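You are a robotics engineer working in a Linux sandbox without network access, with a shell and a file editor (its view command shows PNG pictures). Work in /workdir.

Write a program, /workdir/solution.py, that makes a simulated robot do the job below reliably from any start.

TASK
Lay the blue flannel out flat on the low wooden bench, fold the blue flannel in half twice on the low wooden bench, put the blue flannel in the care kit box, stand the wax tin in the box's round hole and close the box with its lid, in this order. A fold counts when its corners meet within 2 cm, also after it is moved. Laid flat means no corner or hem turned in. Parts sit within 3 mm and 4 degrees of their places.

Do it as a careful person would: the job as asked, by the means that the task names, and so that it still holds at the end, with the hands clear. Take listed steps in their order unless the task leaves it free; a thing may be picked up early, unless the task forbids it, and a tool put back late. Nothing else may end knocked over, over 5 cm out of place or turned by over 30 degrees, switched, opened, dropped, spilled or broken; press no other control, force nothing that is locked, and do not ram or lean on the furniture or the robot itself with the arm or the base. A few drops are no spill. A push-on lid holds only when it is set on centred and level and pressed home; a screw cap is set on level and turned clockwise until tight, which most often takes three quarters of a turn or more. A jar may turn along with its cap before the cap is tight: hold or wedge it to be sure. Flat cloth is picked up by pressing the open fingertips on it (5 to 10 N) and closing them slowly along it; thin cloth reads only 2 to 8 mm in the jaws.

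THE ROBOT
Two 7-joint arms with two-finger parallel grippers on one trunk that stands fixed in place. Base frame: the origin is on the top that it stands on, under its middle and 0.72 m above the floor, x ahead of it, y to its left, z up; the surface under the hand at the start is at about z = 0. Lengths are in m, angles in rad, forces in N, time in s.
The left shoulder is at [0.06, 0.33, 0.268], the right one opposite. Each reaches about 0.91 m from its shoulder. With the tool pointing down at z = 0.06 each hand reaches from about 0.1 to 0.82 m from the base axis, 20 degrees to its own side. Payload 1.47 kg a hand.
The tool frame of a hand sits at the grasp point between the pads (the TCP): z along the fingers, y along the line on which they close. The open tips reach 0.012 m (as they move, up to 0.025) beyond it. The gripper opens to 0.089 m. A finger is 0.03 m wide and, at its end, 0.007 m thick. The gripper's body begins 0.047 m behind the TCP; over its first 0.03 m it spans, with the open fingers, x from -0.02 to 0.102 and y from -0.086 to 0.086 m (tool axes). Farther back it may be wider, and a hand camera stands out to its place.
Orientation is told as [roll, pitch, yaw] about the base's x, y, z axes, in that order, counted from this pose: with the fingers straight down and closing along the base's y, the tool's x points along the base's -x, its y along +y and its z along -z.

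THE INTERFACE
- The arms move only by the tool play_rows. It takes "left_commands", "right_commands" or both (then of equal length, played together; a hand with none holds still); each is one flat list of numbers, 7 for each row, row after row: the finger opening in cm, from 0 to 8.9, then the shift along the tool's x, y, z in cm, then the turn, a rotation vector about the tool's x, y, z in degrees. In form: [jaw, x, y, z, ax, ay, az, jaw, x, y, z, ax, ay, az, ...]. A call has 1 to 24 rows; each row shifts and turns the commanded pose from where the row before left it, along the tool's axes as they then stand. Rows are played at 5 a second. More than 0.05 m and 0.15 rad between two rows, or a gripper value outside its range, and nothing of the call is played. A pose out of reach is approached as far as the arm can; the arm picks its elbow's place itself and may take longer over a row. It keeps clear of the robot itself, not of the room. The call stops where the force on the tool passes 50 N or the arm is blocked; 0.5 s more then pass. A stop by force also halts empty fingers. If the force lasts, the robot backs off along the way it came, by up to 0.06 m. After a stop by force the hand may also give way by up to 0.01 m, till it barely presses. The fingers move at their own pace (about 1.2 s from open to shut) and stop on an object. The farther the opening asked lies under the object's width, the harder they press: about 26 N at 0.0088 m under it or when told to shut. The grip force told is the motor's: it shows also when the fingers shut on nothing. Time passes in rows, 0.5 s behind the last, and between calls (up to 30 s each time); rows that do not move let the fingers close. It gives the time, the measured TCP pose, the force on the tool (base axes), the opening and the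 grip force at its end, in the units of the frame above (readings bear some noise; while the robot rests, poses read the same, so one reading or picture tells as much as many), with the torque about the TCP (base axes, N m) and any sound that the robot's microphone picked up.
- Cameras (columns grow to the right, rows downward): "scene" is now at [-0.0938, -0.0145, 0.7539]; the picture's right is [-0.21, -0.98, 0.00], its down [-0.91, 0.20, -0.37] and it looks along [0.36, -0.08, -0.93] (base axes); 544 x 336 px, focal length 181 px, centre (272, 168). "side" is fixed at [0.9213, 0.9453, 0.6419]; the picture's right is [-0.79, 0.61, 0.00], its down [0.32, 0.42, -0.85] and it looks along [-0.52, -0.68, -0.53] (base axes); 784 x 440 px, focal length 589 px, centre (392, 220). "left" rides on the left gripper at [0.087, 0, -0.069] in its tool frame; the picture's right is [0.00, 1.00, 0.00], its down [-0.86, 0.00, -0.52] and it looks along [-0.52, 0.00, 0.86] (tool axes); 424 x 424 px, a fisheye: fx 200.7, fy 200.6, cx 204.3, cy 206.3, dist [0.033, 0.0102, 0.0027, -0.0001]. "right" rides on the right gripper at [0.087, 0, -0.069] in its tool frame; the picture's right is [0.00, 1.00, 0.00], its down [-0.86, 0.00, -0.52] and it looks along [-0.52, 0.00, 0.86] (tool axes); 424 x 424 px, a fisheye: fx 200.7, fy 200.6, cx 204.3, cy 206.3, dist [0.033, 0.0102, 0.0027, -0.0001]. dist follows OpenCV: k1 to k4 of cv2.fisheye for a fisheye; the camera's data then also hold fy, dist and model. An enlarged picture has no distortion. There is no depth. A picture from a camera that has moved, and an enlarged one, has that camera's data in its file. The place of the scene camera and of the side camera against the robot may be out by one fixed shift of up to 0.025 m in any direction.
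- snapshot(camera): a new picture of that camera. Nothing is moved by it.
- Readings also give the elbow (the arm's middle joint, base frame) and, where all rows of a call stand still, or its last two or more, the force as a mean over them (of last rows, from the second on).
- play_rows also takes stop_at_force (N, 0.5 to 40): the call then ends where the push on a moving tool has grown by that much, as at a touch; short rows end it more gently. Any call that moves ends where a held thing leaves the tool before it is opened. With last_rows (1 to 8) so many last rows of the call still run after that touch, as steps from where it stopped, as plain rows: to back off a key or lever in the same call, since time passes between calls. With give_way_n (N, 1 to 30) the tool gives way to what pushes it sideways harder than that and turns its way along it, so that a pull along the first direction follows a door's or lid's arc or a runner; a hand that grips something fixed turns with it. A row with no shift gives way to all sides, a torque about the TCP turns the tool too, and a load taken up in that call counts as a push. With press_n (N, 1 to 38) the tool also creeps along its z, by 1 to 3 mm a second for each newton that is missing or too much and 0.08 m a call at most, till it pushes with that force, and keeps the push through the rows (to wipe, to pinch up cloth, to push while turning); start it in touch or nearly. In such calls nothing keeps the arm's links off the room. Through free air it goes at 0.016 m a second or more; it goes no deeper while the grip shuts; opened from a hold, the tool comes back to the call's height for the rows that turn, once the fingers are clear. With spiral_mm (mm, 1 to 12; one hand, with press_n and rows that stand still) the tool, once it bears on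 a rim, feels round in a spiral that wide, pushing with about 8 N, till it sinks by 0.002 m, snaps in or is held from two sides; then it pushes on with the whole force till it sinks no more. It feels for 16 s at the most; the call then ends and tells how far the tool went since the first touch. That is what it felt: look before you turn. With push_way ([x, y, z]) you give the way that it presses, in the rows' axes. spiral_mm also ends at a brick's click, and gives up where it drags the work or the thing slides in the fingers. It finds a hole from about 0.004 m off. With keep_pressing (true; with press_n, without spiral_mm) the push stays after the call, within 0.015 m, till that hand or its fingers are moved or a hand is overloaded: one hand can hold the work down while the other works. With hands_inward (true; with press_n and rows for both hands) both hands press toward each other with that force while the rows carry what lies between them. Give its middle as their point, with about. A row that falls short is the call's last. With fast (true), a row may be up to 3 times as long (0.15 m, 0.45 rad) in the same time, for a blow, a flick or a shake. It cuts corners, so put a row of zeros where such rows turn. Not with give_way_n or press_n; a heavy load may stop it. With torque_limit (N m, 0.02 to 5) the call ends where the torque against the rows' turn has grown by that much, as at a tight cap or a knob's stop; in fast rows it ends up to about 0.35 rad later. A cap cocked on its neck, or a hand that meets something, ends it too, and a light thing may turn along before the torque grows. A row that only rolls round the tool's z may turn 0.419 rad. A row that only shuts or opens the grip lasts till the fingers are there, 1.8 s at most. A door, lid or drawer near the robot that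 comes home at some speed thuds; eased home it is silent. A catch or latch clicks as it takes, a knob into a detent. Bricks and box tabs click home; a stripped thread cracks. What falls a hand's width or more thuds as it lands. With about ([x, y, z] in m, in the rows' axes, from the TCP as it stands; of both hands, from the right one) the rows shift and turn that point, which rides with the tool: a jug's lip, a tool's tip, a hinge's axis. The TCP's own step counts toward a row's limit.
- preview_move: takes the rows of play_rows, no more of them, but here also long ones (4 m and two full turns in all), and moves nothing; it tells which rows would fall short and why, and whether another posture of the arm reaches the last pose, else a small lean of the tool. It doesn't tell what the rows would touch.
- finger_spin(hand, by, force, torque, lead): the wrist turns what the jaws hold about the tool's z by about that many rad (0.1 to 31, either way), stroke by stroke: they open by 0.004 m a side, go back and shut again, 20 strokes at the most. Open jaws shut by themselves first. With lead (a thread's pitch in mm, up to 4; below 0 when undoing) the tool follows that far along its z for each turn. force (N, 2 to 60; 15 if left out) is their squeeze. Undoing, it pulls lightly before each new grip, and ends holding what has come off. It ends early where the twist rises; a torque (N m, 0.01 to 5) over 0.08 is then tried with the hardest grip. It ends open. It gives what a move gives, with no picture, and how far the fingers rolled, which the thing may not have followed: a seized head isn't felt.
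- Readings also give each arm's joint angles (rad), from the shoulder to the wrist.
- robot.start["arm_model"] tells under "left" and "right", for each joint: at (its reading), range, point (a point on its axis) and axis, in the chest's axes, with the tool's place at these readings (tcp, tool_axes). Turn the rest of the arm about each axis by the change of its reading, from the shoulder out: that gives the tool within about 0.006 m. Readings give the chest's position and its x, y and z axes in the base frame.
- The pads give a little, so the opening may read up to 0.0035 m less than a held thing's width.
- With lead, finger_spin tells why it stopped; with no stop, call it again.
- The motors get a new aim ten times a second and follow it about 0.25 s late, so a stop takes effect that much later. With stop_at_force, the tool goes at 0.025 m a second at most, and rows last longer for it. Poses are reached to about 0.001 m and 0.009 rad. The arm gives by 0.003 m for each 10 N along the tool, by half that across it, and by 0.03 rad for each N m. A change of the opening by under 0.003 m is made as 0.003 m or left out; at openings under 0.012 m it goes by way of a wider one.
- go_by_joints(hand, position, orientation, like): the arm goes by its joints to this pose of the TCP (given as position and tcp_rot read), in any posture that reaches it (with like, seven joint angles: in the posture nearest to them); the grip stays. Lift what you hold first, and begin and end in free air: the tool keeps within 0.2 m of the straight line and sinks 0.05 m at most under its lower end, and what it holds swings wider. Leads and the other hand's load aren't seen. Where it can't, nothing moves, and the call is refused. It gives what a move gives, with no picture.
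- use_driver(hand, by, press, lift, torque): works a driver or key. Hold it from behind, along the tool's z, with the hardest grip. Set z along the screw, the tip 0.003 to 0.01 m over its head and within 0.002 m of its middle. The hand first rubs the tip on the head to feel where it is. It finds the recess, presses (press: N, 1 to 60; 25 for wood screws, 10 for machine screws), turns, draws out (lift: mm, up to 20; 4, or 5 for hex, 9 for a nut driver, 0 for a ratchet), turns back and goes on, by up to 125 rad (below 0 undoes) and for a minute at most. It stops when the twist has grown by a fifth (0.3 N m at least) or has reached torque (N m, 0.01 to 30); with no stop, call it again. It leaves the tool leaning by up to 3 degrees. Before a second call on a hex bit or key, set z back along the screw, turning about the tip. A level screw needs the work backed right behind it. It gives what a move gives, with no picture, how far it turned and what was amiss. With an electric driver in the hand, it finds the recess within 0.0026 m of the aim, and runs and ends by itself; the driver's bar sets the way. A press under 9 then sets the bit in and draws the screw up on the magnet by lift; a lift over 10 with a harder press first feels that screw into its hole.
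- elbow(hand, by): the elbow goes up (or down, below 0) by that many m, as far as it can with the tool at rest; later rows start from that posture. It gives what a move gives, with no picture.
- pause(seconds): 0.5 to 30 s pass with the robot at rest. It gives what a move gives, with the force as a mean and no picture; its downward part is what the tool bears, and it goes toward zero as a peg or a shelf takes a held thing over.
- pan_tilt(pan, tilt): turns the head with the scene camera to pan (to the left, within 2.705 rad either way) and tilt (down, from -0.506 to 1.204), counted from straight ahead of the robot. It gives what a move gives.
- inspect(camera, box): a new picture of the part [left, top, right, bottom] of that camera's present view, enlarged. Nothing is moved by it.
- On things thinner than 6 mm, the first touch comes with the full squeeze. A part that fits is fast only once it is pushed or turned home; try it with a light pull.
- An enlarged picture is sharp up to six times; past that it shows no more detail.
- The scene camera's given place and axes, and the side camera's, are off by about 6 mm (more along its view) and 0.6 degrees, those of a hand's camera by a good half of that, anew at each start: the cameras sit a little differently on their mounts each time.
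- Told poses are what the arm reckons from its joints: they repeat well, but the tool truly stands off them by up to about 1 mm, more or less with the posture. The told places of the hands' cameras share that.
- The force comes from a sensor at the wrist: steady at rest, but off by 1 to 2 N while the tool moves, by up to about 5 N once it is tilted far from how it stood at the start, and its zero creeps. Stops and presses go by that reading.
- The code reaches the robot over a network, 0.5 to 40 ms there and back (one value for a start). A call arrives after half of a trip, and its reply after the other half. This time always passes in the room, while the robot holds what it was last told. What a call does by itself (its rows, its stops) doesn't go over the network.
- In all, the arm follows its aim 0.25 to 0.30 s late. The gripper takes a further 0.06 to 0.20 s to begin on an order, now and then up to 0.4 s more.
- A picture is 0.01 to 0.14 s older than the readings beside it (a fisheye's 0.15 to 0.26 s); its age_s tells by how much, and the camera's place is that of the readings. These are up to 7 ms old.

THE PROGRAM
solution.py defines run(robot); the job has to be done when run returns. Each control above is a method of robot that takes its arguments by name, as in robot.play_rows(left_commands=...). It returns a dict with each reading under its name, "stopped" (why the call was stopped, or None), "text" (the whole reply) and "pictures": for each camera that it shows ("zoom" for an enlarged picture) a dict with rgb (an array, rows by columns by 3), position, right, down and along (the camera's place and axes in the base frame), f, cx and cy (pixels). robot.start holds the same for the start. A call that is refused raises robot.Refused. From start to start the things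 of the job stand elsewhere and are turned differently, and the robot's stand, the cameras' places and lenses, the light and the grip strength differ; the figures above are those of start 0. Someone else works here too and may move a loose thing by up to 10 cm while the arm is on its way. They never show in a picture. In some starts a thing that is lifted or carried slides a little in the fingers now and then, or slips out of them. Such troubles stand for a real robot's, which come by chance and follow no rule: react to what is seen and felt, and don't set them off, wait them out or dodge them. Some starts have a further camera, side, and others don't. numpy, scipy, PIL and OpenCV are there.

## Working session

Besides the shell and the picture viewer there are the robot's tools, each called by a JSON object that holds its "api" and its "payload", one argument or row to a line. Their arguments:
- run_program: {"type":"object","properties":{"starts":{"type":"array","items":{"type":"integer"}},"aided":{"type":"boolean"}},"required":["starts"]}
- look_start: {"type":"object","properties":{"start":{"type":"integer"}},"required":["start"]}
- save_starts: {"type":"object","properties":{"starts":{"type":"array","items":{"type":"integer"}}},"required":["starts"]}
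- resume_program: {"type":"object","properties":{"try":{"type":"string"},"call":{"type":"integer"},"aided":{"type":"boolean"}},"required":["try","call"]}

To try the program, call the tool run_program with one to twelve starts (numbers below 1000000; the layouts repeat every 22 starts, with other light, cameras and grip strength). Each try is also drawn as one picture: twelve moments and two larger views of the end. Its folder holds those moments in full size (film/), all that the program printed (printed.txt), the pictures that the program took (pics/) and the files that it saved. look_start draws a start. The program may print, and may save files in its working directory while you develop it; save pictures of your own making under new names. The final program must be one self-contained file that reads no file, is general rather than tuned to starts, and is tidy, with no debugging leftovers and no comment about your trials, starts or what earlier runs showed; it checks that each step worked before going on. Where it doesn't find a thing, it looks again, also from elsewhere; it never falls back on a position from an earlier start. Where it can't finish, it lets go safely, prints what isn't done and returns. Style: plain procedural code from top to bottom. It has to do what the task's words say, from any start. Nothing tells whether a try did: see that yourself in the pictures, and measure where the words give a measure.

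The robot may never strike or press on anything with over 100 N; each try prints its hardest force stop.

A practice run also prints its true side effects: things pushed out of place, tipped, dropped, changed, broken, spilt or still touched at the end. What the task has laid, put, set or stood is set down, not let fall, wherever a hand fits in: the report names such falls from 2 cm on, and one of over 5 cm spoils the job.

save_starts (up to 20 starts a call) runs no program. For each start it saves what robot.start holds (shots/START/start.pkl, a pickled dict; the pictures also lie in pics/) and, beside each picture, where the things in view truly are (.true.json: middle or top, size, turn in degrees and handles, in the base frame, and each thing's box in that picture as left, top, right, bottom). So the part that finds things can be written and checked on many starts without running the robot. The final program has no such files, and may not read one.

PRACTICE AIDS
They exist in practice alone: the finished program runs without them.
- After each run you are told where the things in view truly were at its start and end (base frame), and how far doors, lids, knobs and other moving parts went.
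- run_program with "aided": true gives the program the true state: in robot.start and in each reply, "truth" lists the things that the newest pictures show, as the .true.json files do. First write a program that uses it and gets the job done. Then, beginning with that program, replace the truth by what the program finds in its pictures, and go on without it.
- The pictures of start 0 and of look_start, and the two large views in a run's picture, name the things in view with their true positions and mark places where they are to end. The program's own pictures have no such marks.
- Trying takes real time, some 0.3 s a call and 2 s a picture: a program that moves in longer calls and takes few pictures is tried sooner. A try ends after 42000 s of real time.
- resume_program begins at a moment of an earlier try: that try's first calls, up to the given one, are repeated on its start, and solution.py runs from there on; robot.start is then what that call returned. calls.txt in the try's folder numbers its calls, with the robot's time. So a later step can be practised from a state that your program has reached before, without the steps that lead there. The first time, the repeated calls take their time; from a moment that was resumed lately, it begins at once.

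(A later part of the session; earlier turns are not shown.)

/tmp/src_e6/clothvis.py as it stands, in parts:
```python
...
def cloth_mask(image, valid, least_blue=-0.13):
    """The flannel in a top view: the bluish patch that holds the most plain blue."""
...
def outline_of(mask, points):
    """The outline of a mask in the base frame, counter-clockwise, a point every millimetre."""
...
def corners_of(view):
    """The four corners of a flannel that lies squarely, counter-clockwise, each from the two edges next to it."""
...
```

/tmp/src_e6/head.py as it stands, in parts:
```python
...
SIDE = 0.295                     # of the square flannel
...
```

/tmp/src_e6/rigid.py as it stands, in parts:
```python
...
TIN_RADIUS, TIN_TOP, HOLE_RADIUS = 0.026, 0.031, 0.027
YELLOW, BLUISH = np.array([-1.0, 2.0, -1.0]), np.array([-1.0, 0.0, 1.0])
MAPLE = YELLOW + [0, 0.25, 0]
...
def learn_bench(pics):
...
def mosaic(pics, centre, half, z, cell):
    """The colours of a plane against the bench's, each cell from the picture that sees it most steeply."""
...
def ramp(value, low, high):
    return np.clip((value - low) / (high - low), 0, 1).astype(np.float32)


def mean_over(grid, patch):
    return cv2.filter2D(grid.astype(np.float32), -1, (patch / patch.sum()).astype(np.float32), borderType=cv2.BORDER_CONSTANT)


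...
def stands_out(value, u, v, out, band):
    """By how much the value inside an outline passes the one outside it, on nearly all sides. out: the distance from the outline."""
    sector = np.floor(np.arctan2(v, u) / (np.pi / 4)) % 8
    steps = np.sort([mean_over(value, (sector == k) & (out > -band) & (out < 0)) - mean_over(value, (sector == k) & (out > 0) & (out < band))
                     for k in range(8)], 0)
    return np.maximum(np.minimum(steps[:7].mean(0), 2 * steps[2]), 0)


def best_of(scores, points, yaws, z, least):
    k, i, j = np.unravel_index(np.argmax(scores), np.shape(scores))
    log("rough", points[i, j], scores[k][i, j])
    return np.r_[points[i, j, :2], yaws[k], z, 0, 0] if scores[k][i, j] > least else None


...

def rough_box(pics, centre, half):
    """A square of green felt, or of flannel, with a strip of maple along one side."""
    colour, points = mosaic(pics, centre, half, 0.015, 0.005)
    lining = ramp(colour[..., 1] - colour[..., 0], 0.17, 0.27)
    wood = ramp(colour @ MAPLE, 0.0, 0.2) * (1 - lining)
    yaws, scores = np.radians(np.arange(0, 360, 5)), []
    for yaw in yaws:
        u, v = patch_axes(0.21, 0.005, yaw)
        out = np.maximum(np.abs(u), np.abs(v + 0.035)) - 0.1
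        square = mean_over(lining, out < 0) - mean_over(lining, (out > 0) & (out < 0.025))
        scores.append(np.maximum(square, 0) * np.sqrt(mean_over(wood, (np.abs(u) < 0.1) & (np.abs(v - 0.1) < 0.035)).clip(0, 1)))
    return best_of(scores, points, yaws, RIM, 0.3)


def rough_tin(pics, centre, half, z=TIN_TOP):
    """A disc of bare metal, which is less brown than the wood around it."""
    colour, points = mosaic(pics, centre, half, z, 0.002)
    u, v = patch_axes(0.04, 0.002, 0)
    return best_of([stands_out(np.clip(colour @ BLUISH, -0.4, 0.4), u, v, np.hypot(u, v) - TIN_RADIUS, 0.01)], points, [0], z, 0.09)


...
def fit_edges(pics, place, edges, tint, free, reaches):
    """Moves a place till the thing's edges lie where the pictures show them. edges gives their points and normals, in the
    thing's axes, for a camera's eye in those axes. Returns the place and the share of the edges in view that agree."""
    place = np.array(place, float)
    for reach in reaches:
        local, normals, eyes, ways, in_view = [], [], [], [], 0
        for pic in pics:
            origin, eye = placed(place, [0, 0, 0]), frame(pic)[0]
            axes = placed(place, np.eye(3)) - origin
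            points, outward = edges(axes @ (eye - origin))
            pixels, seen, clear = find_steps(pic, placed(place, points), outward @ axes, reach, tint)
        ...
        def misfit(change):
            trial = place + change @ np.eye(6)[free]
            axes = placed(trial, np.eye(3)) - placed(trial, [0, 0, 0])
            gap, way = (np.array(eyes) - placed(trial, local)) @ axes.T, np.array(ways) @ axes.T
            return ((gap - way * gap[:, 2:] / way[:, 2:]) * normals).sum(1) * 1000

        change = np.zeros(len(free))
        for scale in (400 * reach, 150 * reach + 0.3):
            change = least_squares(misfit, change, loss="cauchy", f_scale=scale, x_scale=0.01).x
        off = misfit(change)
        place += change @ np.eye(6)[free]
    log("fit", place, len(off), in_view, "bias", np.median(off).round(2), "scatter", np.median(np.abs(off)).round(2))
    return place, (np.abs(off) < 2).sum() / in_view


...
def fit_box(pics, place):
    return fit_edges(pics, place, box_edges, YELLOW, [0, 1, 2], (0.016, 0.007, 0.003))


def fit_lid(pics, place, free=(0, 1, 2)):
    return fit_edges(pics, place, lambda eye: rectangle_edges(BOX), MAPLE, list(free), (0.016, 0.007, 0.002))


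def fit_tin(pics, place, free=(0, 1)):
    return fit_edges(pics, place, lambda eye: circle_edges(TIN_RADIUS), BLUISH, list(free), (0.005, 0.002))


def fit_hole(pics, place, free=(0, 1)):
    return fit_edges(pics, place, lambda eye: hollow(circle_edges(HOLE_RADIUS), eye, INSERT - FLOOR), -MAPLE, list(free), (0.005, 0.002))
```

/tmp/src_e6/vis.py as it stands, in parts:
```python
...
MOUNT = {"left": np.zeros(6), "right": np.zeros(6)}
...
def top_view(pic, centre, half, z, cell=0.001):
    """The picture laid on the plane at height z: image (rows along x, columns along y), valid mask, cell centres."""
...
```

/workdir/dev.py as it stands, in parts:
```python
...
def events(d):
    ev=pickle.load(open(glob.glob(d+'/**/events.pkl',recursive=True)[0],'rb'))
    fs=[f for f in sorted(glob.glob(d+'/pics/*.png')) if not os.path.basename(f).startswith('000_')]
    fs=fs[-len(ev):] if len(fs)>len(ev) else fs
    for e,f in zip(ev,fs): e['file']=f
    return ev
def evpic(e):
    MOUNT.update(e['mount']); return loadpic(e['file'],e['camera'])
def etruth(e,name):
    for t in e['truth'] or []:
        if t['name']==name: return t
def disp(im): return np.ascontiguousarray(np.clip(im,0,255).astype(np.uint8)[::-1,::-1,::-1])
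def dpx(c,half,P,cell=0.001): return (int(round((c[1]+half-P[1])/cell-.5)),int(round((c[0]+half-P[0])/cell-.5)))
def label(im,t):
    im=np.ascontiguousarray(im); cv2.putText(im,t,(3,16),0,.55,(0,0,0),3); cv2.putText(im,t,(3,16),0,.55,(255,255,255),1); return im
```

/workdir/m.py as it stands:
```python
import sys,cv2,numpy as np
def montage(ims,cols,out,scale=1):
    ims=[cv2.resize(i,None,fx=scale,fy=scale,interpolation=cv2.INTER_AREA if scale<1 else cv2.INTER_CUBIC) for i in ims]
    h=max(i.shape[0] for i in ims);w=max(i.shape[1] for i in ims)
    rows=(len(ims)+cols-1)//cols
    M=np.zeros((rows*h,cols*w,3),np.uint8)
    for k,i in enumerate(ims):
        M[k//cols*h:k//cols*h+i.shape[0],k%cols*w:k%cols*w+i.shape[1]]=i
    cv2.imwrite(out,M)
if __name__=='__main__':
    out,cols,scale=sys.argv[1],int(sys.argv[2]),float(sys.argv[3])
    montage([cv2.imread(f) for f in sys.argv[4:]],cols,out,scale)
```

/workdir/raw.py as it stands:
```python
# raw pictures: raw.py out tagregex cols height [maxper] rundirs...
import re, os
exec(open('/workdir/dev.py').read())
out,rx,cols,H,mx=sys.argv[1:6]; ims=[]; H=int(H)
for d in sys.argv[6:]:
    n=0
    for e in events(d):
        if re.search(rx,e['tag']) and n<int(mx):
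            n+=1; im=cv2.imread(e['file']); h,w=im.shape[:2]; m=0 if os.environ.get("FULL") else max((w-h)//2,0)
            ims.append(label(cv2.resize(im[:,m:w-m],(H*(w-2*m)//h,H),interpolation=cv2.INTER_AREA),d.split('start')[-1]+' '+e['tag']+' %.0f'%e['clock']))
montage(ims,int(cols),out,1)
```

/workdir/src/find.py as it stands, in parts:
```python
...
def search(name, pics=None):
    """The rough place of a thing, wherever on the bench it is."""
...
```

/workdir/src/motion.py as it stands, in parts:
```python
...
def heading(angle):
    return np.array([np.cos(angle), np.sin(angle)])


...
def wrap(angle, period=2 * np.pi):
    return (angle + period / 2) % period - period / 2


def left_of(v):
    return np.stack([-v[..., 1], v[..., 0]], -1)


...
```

```bash
cd /workdir; for d in runs/008_*; do echo "== $d"; grep -E "tin touch|tin spiral|lid touch|lid spiral|check (lid|tin) (lid held|lid on|tin stood|lid close|tin close)|spiral|stopped" $d/log.txt | sed -E 's/^\[ *([0-9.]+) +[0-9]+\]/\1/; s/left \[.*//' | cut -c1-210; done | head -120
```

```text
== runs/008_start0
240.8 stopped stopped in row 13 (right hand): the held thing left the tool; the commanded pose is now the measured one
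257.6 check tin tin close share 1.00 err mm [-0.7 -0.7] deg -0.0 z 0.031 [0. 0.] true [0.146, -0.088, 0.016] 0
275.0 stopped stopped in row 6 (left hand): the force on the tool changed by as much as was asked; the commanded pose now lies on the row's line, as far along as the tool got
275.0 tin touch 0.0078 
292.2 tin spiral 
296.9 check tin tin stood share 0.75 err mm [-6.9  1.6] deg -0.0 z 0.036 [0. 0.] true [0.618, 0.254, 0.021] 0
304.9 check lid lid close share 0.88 err mm [ 2.2 -3.4] deg 0.4 z 0.01 [0. 0.] true [0.263, -0.256, 0.018] 0
317.3 check lid lid held share 0.84 err mm [-5.   2.3] deg -0.3 z 0.0979 [0. 0.] true [0.691, 0.182, 0.1] 0
319.7 stopped stopped in row 3 (left hand): the force on the tool changed by as much as was asked; the commanded pose now lies on the row's line, as far along as the tool got
319.7 lid touch 0.0115 
337.1 stopped stopped in row 3 (left hand): it sank and bears again, or is held from two sides; the commanded pose is now the measured one
337.1 ['chest axes: [[1.0, 0.0, 0.0], [0.0, 1.0, 0.0], [0.0, 0.0, 1.0]]', 'head pan, tilt: [-0.215, 1.194]', 'stopped in row 3 (left hand): it sank and bears again, or is held from two sides; the commanded pose
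337.1 lid spiral 
342.5 check lid lid on share 0.99 err mm [ 0.7 -1. ] deg 0.3 z 0.0474 [0.0001 0.0008] true [0.688, 0.181, 0.056] 0
== runs/008_start14
338.5 check lid lid close share 1.00 err mm [ 0.2 -0.6] deg 0.6 z 0.01 [0. 0.] true [0.234, -0.159, 0.018] 0
349.9 check lid lid held share 0.93 err mm [ 1.2 -1. ] deg 0.0 z 0.0967 [0. 0.] true [0.686, 0.253, 0.105] 0
353.4 stopped stopped in row 8 (left hand): the force on the tool changed by as much as was asked; the commanded pose now lies on the row's line, as far along as the tool got
353.4 lid touch -0.0001 
357.9 check lid lid on share 1.00 err mm [ 0.3 -0.3] deg 0.3 z 0.048 [0.0047 0.0065] true [0.685, 0.255, 0.056] 0
== runs/008_start15
376.9 stopped stopped in row 2 (left hand): the arm was blocked (arm near the other arm); the commanded pose is now the measured one
401.1 check tin tin close share 1.00 err mm [-1.3  1. ] deg -0.0 z 0.031 [0. 0.] true [0.126, -0.04, 0.016] 0
416.1 stopped stopped in row 5 (left hand): the held thing left the tool; the commanded pose is now the measured one
    raise Trouble(stopped)
<run_path>.Trouble: stopped in row 5 (left hand): the held thing left the tool; the commanded pose is now the measured one
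417.0 stopped stopped in row 1 (left hand): the force on the tool changed by as much as was asked; the commanded pose now lies on the row's line, as far along as the tool got
427.8 check lid lid close share 1.00 err mm [-1.2  0.6] deg -0.1 z 0.01 [0. 0.] true [0.284, -0.179, 0.018] 0
    raise Trouble(stopped)
448.6 stopped stopped in row 11 (left hand): the force on the tool changed by as much as was asked; the commanded pose now lies on the row's line, as far along as the tool got
== runs/008_start16
92.4 stopped stopped in row 7 (left hand): the held thing left the tool; the commanded pose is now the measured one
239.8 stopped stopped in row 10 (right hand): the held thing left the tool; the commanded pose is now the measured one
277.2 check lid lid close share 0.81 err mm [-0.6  0. ] deg 0.1 z 0.01 [0. 0.] true [0.218, -0.18, 0.018] 0
288.7 check lid lid held share 1.00 err mm [-2.   1.6] deg -0.1 z 0.0954 [0. 0.] true [0.685, 0.255, 0.103] 1
292.1 stopped stopped in row 8 (left hand): the force on the tool changed by as much as was asked; the commanded pose now lies on the row's line, as far along as the tool got
292.1 lid touch 0.0026 
309.2 lid spiral 
314.2 check lid lid on share 0.98 err mm [-1.1  1.6] deg 0.1 z 0.0494 [-0.0142  0.0131] true [0.682, 0.259, 0.056] 0
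== runs/008_start17
290.2 check lid lid close share 0.88 err mm [ 1.8 -1.3] deg -0.1 z 0.01 [0. 0.] true [0.25, -0.18, 0.018] 0
304.6 check lid lid held share 1.00 err mm [1.2 1.1] deg 0.5 z 0.0934 [0. 0.] true [0.684, 0.254, 0.101] 0
308.2 stopped stopped in row 9 (left hand): the force on the tool changed by as much as was asked; the commanded pose now lies on the row's line, as far along as the tool got
308.2 lid touch 0.0003 
312.8 check lid lid on share 0.99 err mm [ 0.8 -0.4] deg 0.3 z 0.0494 [0.0056 0.0057] true [0.686, 0.254, 0.056] 0
== runs/008_start18
278.5 check tin tin close share 0.42 err mm [521.3 375. ] deg -0.0 z 0.031 [0. 0.] true [0.12, -0.018, 0.016] 0
281.8 stopped stopped in row 2 (left hand): the force on the tool changed by as much as was asked; the commanded pose now lies on the row's line, as far along as the tool got
    raise Trouble(stopped)
<run_path>.Trouble: stopped in row 2 (left hand): the force on the tool changed by as much as was asked; the commanded pose now lies on the row's line, as far along as the tool got
    raise Trouble("a hand was stopped on its way: " + stopped)
<run_path>.Trouble: a hand was stopped on its way: the left hand fell short
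== runs/008_start19
    raise Trouble("a hand was stopped on its way: " + stopped)
<run_path>.Trouble: a hand was stopped on its way: the left hand fell short
== runs/008_start20
310.8 check tin tin close share 0.97 err mm [1.1 0.5] deg -0.0 z 0.031 [0. 0.] true [0.13, -0.08, 0.016] 0
327.8 stopped stopped in row 8 (left hand): the force on the tool changed by as much as was asked; the commanded pose now lies on the row's line, as far along as the tool got
327.8 tin touch 0.0002 
332.1 check tin tin stood share 1.00 err mm [ 1.1 -0.2] deg -0.0 z 0.036 [0. 0.] true [0.615, 0.255, 0.021] 0
340.8 check lid lid close share 0.75 err mm [ 0.6 -0.9] deg 0.4 z 0.01 [0. 0.] true [0.244, -0.212, 0.018] 0
351.8 check lid lid held share 0.97 err mm [ 1.  -2.1] deg -0.3 z 0.095 [0. 0.] true [0.688, 0.184, 0.103] 2
355.2 stopped stopped in row 8 (left hand): the force on the tool changed by as much as was asked; the commanded pose now lies on the row's line, as far along as the tool got
355.2 lid touch 0.0010 
359.7 check lid lid on share 0.99 err mm [-0.9 -1.1] deg 0.2 z 0.0494 [ 0.014  -0.0097] true [0.686, 0.185, 0.056] 0
== runs/008_start21
78.8 stopped stopped in row 1 (right hand): the held thing left the tool; the commanded pose is now the measured one
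130.0 stopped stopped in row 15 (left hand): the held thing left the tool; the commanded pose is now the measured one
163.6 stopped stopped in row 1 (right hand): the force on the tool changed by as much as was asked (hand on the other arm); the commanded pose now lies on the row's line, as far along as the tool got
170.7 stopped stopped in row 3 (left hand): the force on the tool passed its limit at 50 N (the readings are from after the stop) (hand on the other arm); the commanded pose is now the measured one
171.6 stopped stopped in row 2 (left hand): the force on the tool passed its limit at 61 N (the readings are from after the stop) (hand on the other arm); the commanded pose is now the measured one
    raise Trouble("a hand was stopped on its way: " + stopped)
<run_path>.Trouble: a hand was stopped on its way: stopped in row 2 (left hand): the force on the tool passed its limit at 61 N (the readings are from after the stop) (hand on the other arm); the commanded pose
174.7 stopped stopped in row 2 (right hand): the force on the tool passed its limit at 50 N (the readings are from after the stop) (hand on the other arm); the commanded pose is now the measured one
    raise Trouble("a hand was stopped on its way: " + stopped)
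<run_path>.Trouble: a hand was stopped on its way: stopped in row 2 (right hand): the force on the tool passed its limit at 50 N (the readings are from after the stop) (hand on the other arm); the commanded pos
177.6 stopped stopped in row 2 (left hand): the force on the tool passed its limit at 55 N (the readings are from after the stop) (hand on the other arm); the commanded pose is now the measured one
    raise Trouble("a hand was stopped on its way: " + stopped)
<run_path>.Trouble: a hand was stopped on its way: stopped in row 2 (left hand): the force on the tool passed its limit at 55 N (the readings are from after the stop) (hand on the other arm); the commanded pose
== runs/008_start6
326.4 check tin tin close share 1.00 err mm [0.5 0.1] deg -0.0 z 0.031 [0. 0.] true [0.157, -0.056, 0.016] 0
334.6 stopped stopped in row 5 (left hand): the held thing left the tool; the commanded pose is now the measured one
    raise Trouble("a hand was stopped on its way: " + stopped)
<run_path>.Trouble: a hand was stopped on its way: stopped in row 5 (left hand): the held thing left the tool; the commanded pose is now the measured one
353.1 check lid lid close share 0.93 err mm [2.1 0.1] deg -0.2 z 0.01 [0. 0.] true [0.31, -0.206, 0.018] 0
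363.9 check lid lid held share 1.00 err mm [ 3.1 -0.6] deg 0.3 z 0.096 [0. 0.] true [0.72, 0.219, 0.105] 0
367.4 stopped stopped in row 8 (left hand): the force on the tool changed by as much as was asked; the commanded pose now lies on the row's line, as far along as the tool got
367.4 lid touch -0.0004 
371.9 check lid lid on share 0.97 err mm [1.  0.1] deg 0.1 z 0.0478 [0.0082 0.0028] true [0.721, 0.219, 0.056] 0
== runs/008_start7
209.9 check lid lid close share 0.93 err mm [0.6 0.4] deg 0.4 z 0.01 [0. 0.] true [0.24, -0.205, 0.018] 0
== runs/008_start9
134.3 stopped stopped in row 3 (left hand): the arm was blocked (upper arm on the other arm); the commanded pose is now the measured one
    raise Trouble("a hand was stopped on its way: " + stopped)
<run_path>.Trouble: a hand was stopped on its way: the left hand fell short
    raise Trouble("a hand was stopped on its way: " + stopped)
<run_path>.Trouble: a hand was stopped on its way: the left hand fell short
153.1 check lid lid close share 1.00 err mm [ 1.7 -0.9] deg 0.1 z 0.01 [0. 0.] true [0.264, -0.189, 0.018] 0
167.5 check lid lid held share 0.72 err mm [-3.2 13.5] deg 0.4 z 0.0962 [0. 0.] true [0.687, 0.253, 0.104] 12
170.3 stopped stopped in row 6 (left hand): the force on the tool changed by as much as was asked; the commanded pose now lies on the row's line, as far along as the tool got
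170.3 lid touch 0.0067 
178.2 stopped stopped in row 3 (left hand): it sank and bears again, or is held from two sides; the commanded pose is now the measured one
178.2 ['head pan, tilt: [0.304, 1.197]', 'stops so far: 1', 'stopped in row 3 (left hand): it sank and bears again, or is held from two sides; the commanded pose is now the measured one']
178.2 lid spiral 
183.2 check lid lid on share 0.99 err mm [0.6 1.1] deg 0.1 z 0.053 [-0.0078 -0.0021] true [0.692, 0.246, 0.059] 1
```

```bash
cd /workdir; python3 raw.py /tmp/a.png "tin held|tin over|lid held|lid close" 6 320 6 runs/008_start{0,14,18,7}
```

```text
(no output)
```

View /tmp/a.png

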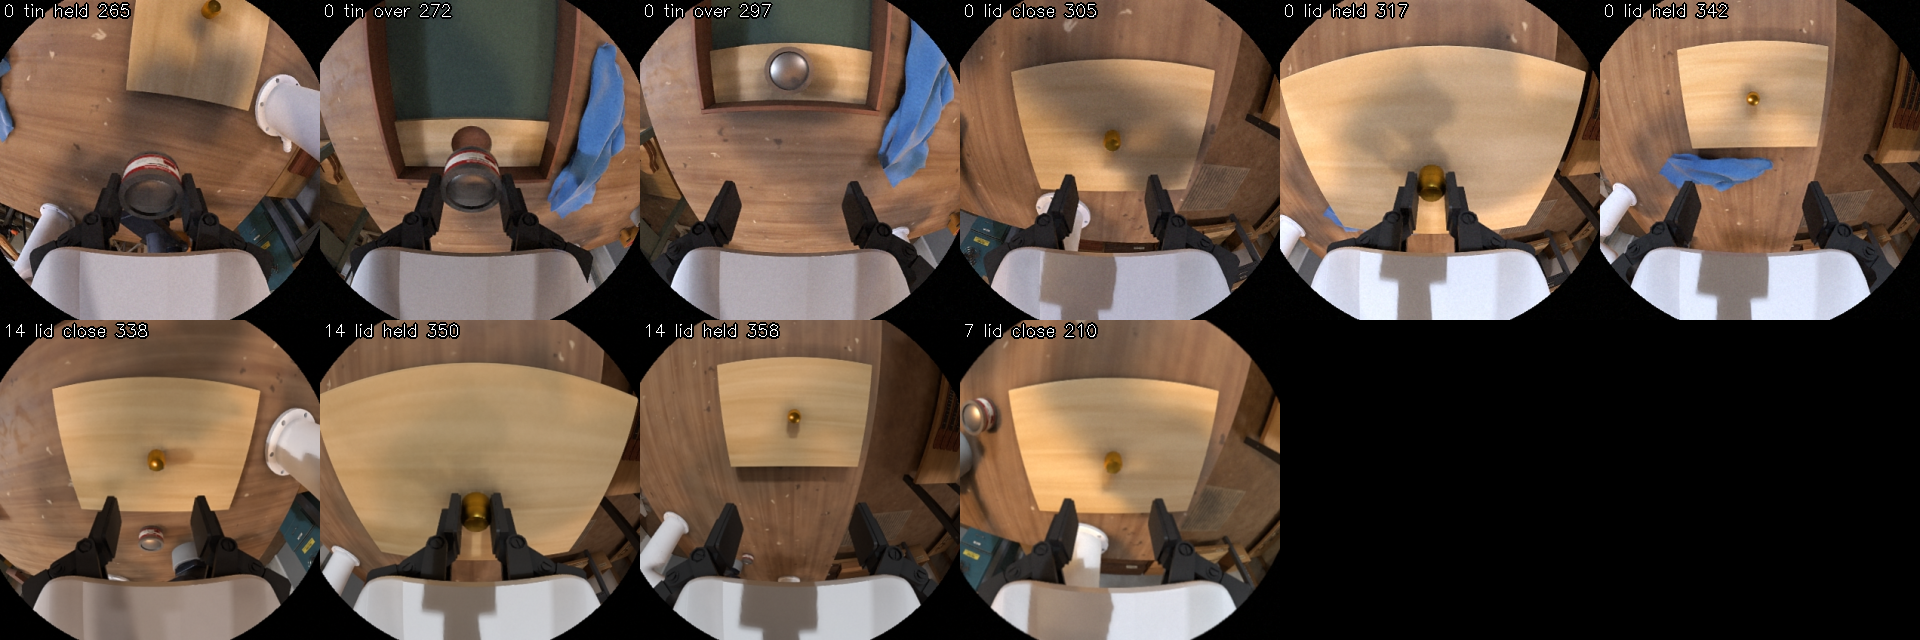

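```bash
cd /workdir; cat > lidh.py <<'E'
exec(open('/workdir/dev.py').read())
def log(*a): pass
for d in sorted(glob.glob('runs/008_*')):
    ev=events(d)
    es=[e for e in ev if e['tag']=='lid held']; ec=[e for e in ev if e['tag']=='lid close']
    if not es: continue
    e=es[0]; p=evpic(e); t=etruth(e,'maple box lid'); hand=e['pose']['left']
    yaw=hand[3]; c=np.array(t['centre']); R=np.array([heading(yaw),left_of(heading(yaw))])
    out=[d[5:],'true in hand',(R@(c[:2]-hand[:2])*1000).round(1),'dz %.1f'%((c[2]-0.008-hand[2]+0.005)*1000),'yaw %.1f'%np.degrees(wrap(np.radians(t['yaw'])-yaw,np.pi)),'tilt',t['tilt']]
    for free in ((0,1,2),(0,1,2,3),range(6)):
        h,s=fit_lid([p],np.r_[hand[:2],yaw,hand[2]-0.005,0,0],free)
        out+=['\n     ',(R@(h[:2]-hand[:2])*1000).round(1),'dz %.1f'%((h[3]-hand[2]+0.005)*1000),'yaw %.1f'%np.degrees(wrap(h[2]-yaw,np.pi)),np.degrees(h[4:]).round(1),'s%.2f'%s]
    print(*out)
E
python3 lidh.py; grep -h -i "sound\|click\|thud" runs/008_*/log.txt runs/008_*/printed.txt | head; ls runs/008_start0; cat runs/008_start0/printed.txt | tail -20
```

```text
008_start0 true in hand [-0.6  0.6] dz -5.9 yaw 1.5 tilt 0 
      [ 1.4 -4.5] dz -0.0 yaw 1.2 [0. 0.] s0.84 
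      [0.3 2.3] dz -5.4 yaw 1.1 [0. 0.] s1.00 
      [ 0.6 -6.4] dz -5.3 yaw 0.7 [2.6 0.3] s1.00
008_start14 true in hand [ 0.5 -0.2] dz 0.3 yaw -0.1 tilt 0 
      [0.3 1.4] dz -0.0 yaw -0.0 [0. 0.] s0.93 
      [0.3 1.2] dz -0.3 yaw -0.0 [0. 0.] s0.90 
      [ -5.9 142.3] dz 36.2 yaw 14.5 [-38.5 -14.3] s0.53
008_start16 true in hand [-0.4 -0.3] dz -0.4 yaw -0.0 tilt 1 
      [-0.2 -2.8] dz -0.0 yaw -0.1 [0. 0.] s1.00 
      [-0.2 -2.9] dz -0.4 yaw -0.1 [0. 0.] s1.00 
      [ -2.  124.9] dz 20.3 yaw 11.4 [-42.7  -6.5] s0.57
008_start17 true in hand [ 1.7 -0.1] dz -0.4 yaw -0.4 tilt 0 
      [0. 0.] dz -0.0 yaw 0.1 [0. 0.] s1.00 
      [-0.   0.1] dz -0.4 yaw 0.0 [0. 0.] s1.00 
      [   2.4 -111.7] dz 10.3 yaw -5.5 [31.1  2.7] s0.00
008_start20 true in hand [ 1.3 -0.5] dz -0.0 yaw 0.6 tilt 2 
      [ 0.5 -2.6] dz -0.0 yaw 0.2 [0. 0.] s0.97 
      [ 1.3 -7. ] dz 4.1 yaw 0.2 [0. 0.] s1.00 
      [  -0.4 -132. ] dz 15.1 yaw -11.9 [41.8 -4.7] s0.00
008_start6 true in hand [ 1.4 -0.5] dz 1.0 yaw -0.2 tilt 0 
      [-0.3  2.2] dz -0.0 yaw 0.1 [0. 0.] s1.00 
      [-0.3  2. ] dz 0.5 yaw 0.1 [0. 0.] s1.00 
      [ -4.5 137.4] dz 36.1 yaw 12.1 [-39.3 -12.4] s0.55
008_start9 true in hand [ 1.6 -0.3] dz -0.2 yaw -0.9 tilt 12 
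      [ -5.7 -11.9] dz -0.0 yaw -0.5 [0. 0.] s0.69 
      [-3.5  6.4] dz 7.9 yaw -0.5 [0. 0.] s0.84 
      [ -0.5 -97.9] dz 5.0 yaw -3.2 [21.6 12.1] s0.00
calls.txt
events.pkl
film
film.png
log.txt
pics
printed.txt
solution.py
10 0.006 1.5 True 1 0.136 0.05 0.05 3 0
pair23 l3.2 r2.6 span260 flat[242 277 279 292 369 400] o0.83 z29
 pair10h l2.9 r2.9 span284 flat[221 231 291 294 364 375] o0.88 z13
 pair23h r2.9 l2.9 span276 flat[195 230 277 294 344 367] o0.82 z18
 pair21 l2.9 r1.9 span228 flat[ 75 139 171 205 274 349] o0.36 z44
 not flat tin touch7.8 spiral4.8 tin off 4.9 lid touch11.5 spiral1.9 lid off 3.1 z47.4 real 2752
```

```bash
cd /workdir; cp -r src src_027; python3 - <<'E'
s=open('src/rigid.py').read()
s=s.replace('''trial = place + change @ np.eye(6)[free]''','''trial = place + change @ free''').replace('''place += change @ np.eye(6)[free]''','''place += change @ free''')
s=s.replace('''thing's axes, for a camera's eye in those axes. Returns''','''thing's axes, for a camera's eye in those axes; the rows of free are the changes allowed. Returns''')
s=s.replace("box_edges, YELLOW, [0, 1, 2],","box_edges, YELLOW, np.eye(6)[:3],")
s=s.replace("def fit_lid(pics, place, free=(0, 1, 2)):","def fit_lid(pics, place, free=np.eye(6)[:3]):").replace("MAPLE, list(free), (0.016","MAPLE, free, (0.016")
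s=s.replace("def fit_tin(pics, place, free=(0, 1)):","def fit_tin(pics, place):").replace("BLUISH, list(free),","BLUISH, np.eye(6)[:2],")
s=s.replace("def fit_hole(pics, place, free=(0, 1)):","def fit_hole(pics, place):").replace("-MAPLE, list(free),","-MAPLE, np.eye(6)[:2],")
s=s.replace('''    return best_of([stands_out(np.clip(colour @ BLUISH, -0.4, 0.4), u, v, np.hypot(u, v) - TIN_RADIUS, 0.01)], points, [0], z, 0.09)''',
'''    out = np.hypot(u, v) - TIN_RADIUS
    bare = ramp(mean_over(lining(colour), out < -0.004), 0.5, 0.25)
    return best_of([stands_out(np.clip(colour @ BLUISH, -0.4, 0.4), u, v, out, 0.01) * bare], points, [0], z, 0.09)''')
s=s.replace('''def rough_box(''','''def lining(colour):
    """How far a colour is the green of the felt or the blue of the flannel."""
    return ramp(colour[..., 1] - colour[..., 0], 0.17, 0.27)


def rough_box(''')
s=s.replace('''    lining = ramp(colour[..., 1] - colour[..., 0], 0.17, 0.27)
    wood = ramp(colour @ MAPLE, 0.0, 0.2) * (1 - lining)''','''    felt = lining(colour)
    wood = ramp(colour @ MAPLE, 0.0, 0.2) * (1 - felt)''').replace("mean_over(lining, out < 0) - mean_over(lining, (out","mean_over(felt, out < 0) - mean_over(felt, (out")
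open('src/rigid.py','w').write(s)
s=open('lidh.py').read()
s=s.replace("for free in ((0,1,2),(0,1,2,3),range(6)):","B=np.vstack([np.r_[heading(yaw),0,0,0,0],np.eye(6)[2:]])\n    for free in (B,B[[0,1,2,4]]):")
open('lidh.py','w').write(s)
E
python3 lidh.py; cat > tinf.py <<'E'
exec(open('/workdir/dev.py').read())
L=[]
def log(*a): L.append(a)
for d in sorted(glob.glob('runs/008_*')):
    ev=events(d); later=[e for e in ev if any(e['mount']['left'])]
    sw=[e for e in ev if e['tag']=='sweep'][:3]; pics=[evpic(e) for e in sw]; MOUNT.update(later[0]['mount']); learn_bench(pics)
    t=[etruth(e,'red wax tin') for e in ev if etruth(e,'red wax tin')][0]; c=np.array(t['centre'][:2])
    p=rough_tin(pics,np.array([.45,.05]),.55); sc=L[-1][-1]
    colour,points=mosaic(pics,c,0.02,TIN_TOP,0.002)
    print(d[5:],None if p is None else (p[:2]-c).round(3),round(sc,2),'G-R %.2f B-R %.2f lin %.2f'%((colour[...,1]-colour[...,0]).mean(),(colour@BLUISH).mean(),lining(colour).mean()),end=' ')
    if p is not None: print(fit_tin(pics,p)[1].round(2),end=' ')
    colour,points=mosaic(pics,np.array(etruth(sw[0],'care kit box')['centre'][:2])+[.025,-.025],0.05,0.005,0.002)
    print('felt G-R %.2f B-R %.2f'%((colour[...,1]-colour[...,0]).mean(),(colour@BLUISH).mean()))
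E
python3 tinf.py
```

```text
008_start0 true in hand [-0.6  0.6] dz -5.9 yaw 1.5 tilt 0 
      [0.4 0. ] dz -5.5 yaw 1.0 [0.7 0.2] s1.00 
      [ 0.8 -0. ] dz -7.4 yaw 1.0 [0.  2.9] s0.71
008_start14 true in hand [ 0.5 -0.2] dz 0.3 yaw -0.1 tilt 0 
      [ 0.6 -0. ] dz 0.6 yaw -0.2 [0.7 0.4] s0.89 
      [ 1. -0.] dz -2.0 yaw -0.1 [0.  3.5] s0.86
008_start16 true in hand [-0.4 -0.3] dz -0.4 yaw -0.0 tilt 1 
      [-0.2 -0. ] dz -0.4 yaw -0.0 [-0.8  0. ] s1.00 
      [ 0.1 -0. ] dz 1.9 yaw -0.1 [ 0.  -0.3] s0.97
008_start17 true in hand [ 1.7 -0.1] dz -0.4 yaw -0.4 tilt 0 
      [-0.1  0. ] dz -0.4 yaw 0.0 [ 0.1 -0.1] s0.96 
      [-0.  0.] dz -0.4 yaw 0.0 [0.  0.1] s0.96
008_start20 true in hand [ 1.3 -0.5] dz -0.0 yaw 0.6 tilt 2 
      [1.6 0. ] dz 2.9 yaw 0.5 [-1.9  1.4] s0.96 
      [1.7 0. ] dz -1.3 yaw 6.3 [0.  6.1] s0.75
008_start6 true in hand [ 1.4 -0.5] dz 1.0 yaw -0.2 tilt 0 
      [0.3 0. ] dz -0.1 yaw -0.1 [1.1 2.7] s0.90 
      [-0.1 -0. ] dz -5.1 yaw -0.0 [ 0.  11.5] s0.81
008_start9 true in hand [ 1.6 -0.3] dz -0.2 yaw -0.9 tilt 12 
      [-4.4 -0. ] dz -6.1 yaw -0.3 [-1.6 21.2] s0.00 
      [-5.1 -0. ] dz -6.7 yaw 2.7 [ 0.  22.8] s0.00
008_start0 [-0.001 -0.001] 0.17 G-R 0.06 B-R 0.12 lin 0.00 0.92 felt G-R 0.41 B-R 0.52
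008_start14 [-0. -0.] 0.16 G-R 0.06 B-R 0.14 lin 0.00 0.92 felt G-R 0.46 B-R 0.60
008_start15 [-0.001  0.001] 0.18 G-R 0.06 B-R 0.15 lin 0.00 0.92 felt G-R 0.44 B-R 0.60
008_start16 [ 0.005 -0.004] 0.15 G-R 0.04 B-R 0.11 lin 0.00 0.75 felt G-R 0.45 B-R 0.61
008_start17 [ 0.009 -0.006] 0.14 G-R 0.06 B-R 0.15 lin 0.00 0.82 felt G-R 0.45 B-R 0.61
008_start18 [-0.001  0.001] 0.16 G-R 0.08 B-R 0.17 lin 0.00 0.88 felt G-R 0.45 B-R 0.60
008_start19 [-0.001 -0.   ] 0.14 G-R 0.06 B-R 0.14 lin 0.00 0.69 felt G-R 0.45 B-R 0.60
008_start20 [0.001 0.001] 0.18 G-R 0.05 B-R 0.14 lin 0.00 0.8 felt G-R 0.41 B-R 0.52
008_start21 [ 0.001 -0.   ] 0.21 G-R 0.09 B-R 0.19 lin 0.00 0.95 felt G-R 0.44 B-R 0.58
008_start6 [0.002 0.001] 0.18 G-R 0.07 B-R 0.19 lin 0.00 0.92 felt G-R 0.43 B-R 0.57
008_start7 [ 0.007 -0.005] 0.14 G-R 0.06 B-R 0.10 lin 0.04 0.82 felt G-R 0.46 B-R 0.64
008_start9 [-0.113 -0.026] 0.18 G-R 0.09 B-R 0.14 lin 0.05 0.52 felt G-R 0.41 B-R 0.58
```

```bash
cd /workdir; cat > foldf.py <<'E'
exec(open('/workdir/dev.py').read())
import re
ims=[]
for d in sys.argv[2:]:
    try: ev=events(d)
    except Exception: continue
    for e in ev:
        if not re.search(sys.argv[1],e['tag']): continue
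        t=etruth(e,'blue flannel')
        if not t: continue
        p=evpic(e); oc=np.array(t['own_corners']); c=np.array(t['centre'][:2]); bx='box' in e['tag']
        image,valid,points=top_view(p,c,0.2,0.012 if bx else 0.004)
        mask=cloth_mask(image,valid,0.06 if bx else -0.13)
        if mask.sum()<3000: continue
        v={'outline':outline_of(mask,points)}
        q=corners_of(v); L=v['outline']
        gaps=np.linalg.norm(L[:,None]-q[None],axis=-1).min(0)
        sides=np.linalg.norm(q-np.roll(q,1,0),axis=1)
        D=np.sort(np.linalg.norm(oc[:,None]-oc[None],axis=-1)[np.triu_indices(4,1)])
        r=np.sort(cv2.minAreaRect((L*1000).astype(np.float32))[1])
        txt='%.0f/%.0f'%tuple(D[:2]*1000) if D[-1]>0.2 else '%.0f'%(D[-1]*1000)
        print(d[5:],'%-11s'%e['tag'],'true %-6s z%2.0f'%(txt,t['top_z']*1000),'| area %.3f'%(mask.sum()*1e-6/SIDE**2),np.sort(sides*1000).round().astype(int),'rect',r.round(),'gap',np.sort(gaps*1000).round().astype(int))
        im=disp(image*1.3); cv2.polylines(im,[np.array([dpx(c,0.2,x) for x in L[::3]])],True,(255,255,255))
        for k,x in enumerate(oc): cv2.circle(im,dpx(c,0.2,x),2,(0,0,255),-1)
        m=0 if D[-1]>0.2 else 70
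        ims.append(label(cv2.resize(im[m:400-m,m:400-m],(260,260),interpolation=cv2.INTER_AREA),d[5:8]+'/'+d.split('start')[1]+' %s %s'%(e['tag'][:5],txt)))
montage(ims[:28],7,'/tmp/a.png',1)
E
python3 foldf.py '^(fold2|boxed) zoom$' runs/01[5-9]_* runs/02*; python3 foldf.py '^fold1 zoom$' runs/010_* runs/011_* | head -3;  python3 foldf.py '^(fold2|boxed) zoom$' runs/01[5-9]_* runs/02* >/dev/null
```

```text
015_start18 fold2 zoom  true 18     z23 | area 0.270 [149 153 153 153] rect [157. 159.] gap [1 1 3 9]
015_start18 boxed zoom  true 69/123 z64 | area 0.314 [153 156 189 211] rect [152. 229.] gap [ 0  1  7 12]
016_start18 fold2 zoom  true 18     z23 | area 0.270 [149 153 153 153] rect [157. 159.] gap [1 1 3 8]
016_start18 boxed zoom  true 19     z32 | area 0.262 [143 144 147 154] rect [150. 162.] gap [1 1 2 4]
017_start18 fold2 zoom  true 18     z23 | area 0.270 [149 153 153 153] rect [157. 159.] gap [1 1 3 9]
017_start18 boxed zoom  true 58     z36 | area 0.291 [132 138 146 171] rect [165. 181.] gap [3 3 5 7]
018_start18 fold2 zoom  true 69     z29 | area 0.308 [150 152 155 155] rect [169. 183.] gap [1 1 2 4]
019_start18 fold2 zoom  true 64     z29 | area 0.304 [142 146 152 157] rect [165. 187.] gap [1 2 4 5]
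020_start18 fold2 zoom  true 29     z28 | area 0.270 [147 151 154 156] rect [153. 159.] gap [0 1 1 3]
020_start18 boxed zoom  true 2/131  z55 | area 0.395 [151 163 265 290] rect [169. 290.] gap [ 5 11 67 77]
021_start18 fold2 zoom  true 34     z24 | area 0.273 [149 151 152 162] rect [153. 161.] gap [1 2 3 7]
022_start18 fold2 zoom  true 16     z20 | area 0.272 [150 152 154 157] rect [154. 160.] gap [1 1 5 6]
022_start18 boxed zoom  true 192    z60 | area 0.309 [115 148 202 205] rect [160. 209.] gap [ 4  5  7 46]
024_start18 fold2 zoom  true 21     z27 | area 0.270 [148 150 155 156] rect [152. 158.] gap [1 1 1 3]
024_start18 boxed zoom  true 7      z20 | area 0.260 [145 151 151 154] rect [151. 154.] gap [1 2 3 3]
025_start18 fold2 zoom  true 67     z28 | area 0.291 [137 150 156 173] rect [160. 182.] gap [2 2 3 3]
026_start18 fold2 zoom  true 152    z26 | area 0.360 [166 186 194 208] rect [198. 213.] gap [ 1  1 52 59]
027_start18 fold2 zoom  true 21     z26 | area 0.271 [150 154 156 156] rect [158. 158.] gap [1 1 2 2]
027_start18 boxed zoom  true 18     z32 | area 0.275 [144 151 154 163] rect [153. 162.] gap [0 2 5 9]
010_start18 fold1 zoom  true 5/9    z14 | area 0.516 [147 149 297 302] rect [150. 305.] gap [0 1 2 5]
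011_start18 fold1 zoom  true 5/9    z14 | area 0.517 [147 148 297 302] rect [150. 305.] gap [1 1 2 5]
```

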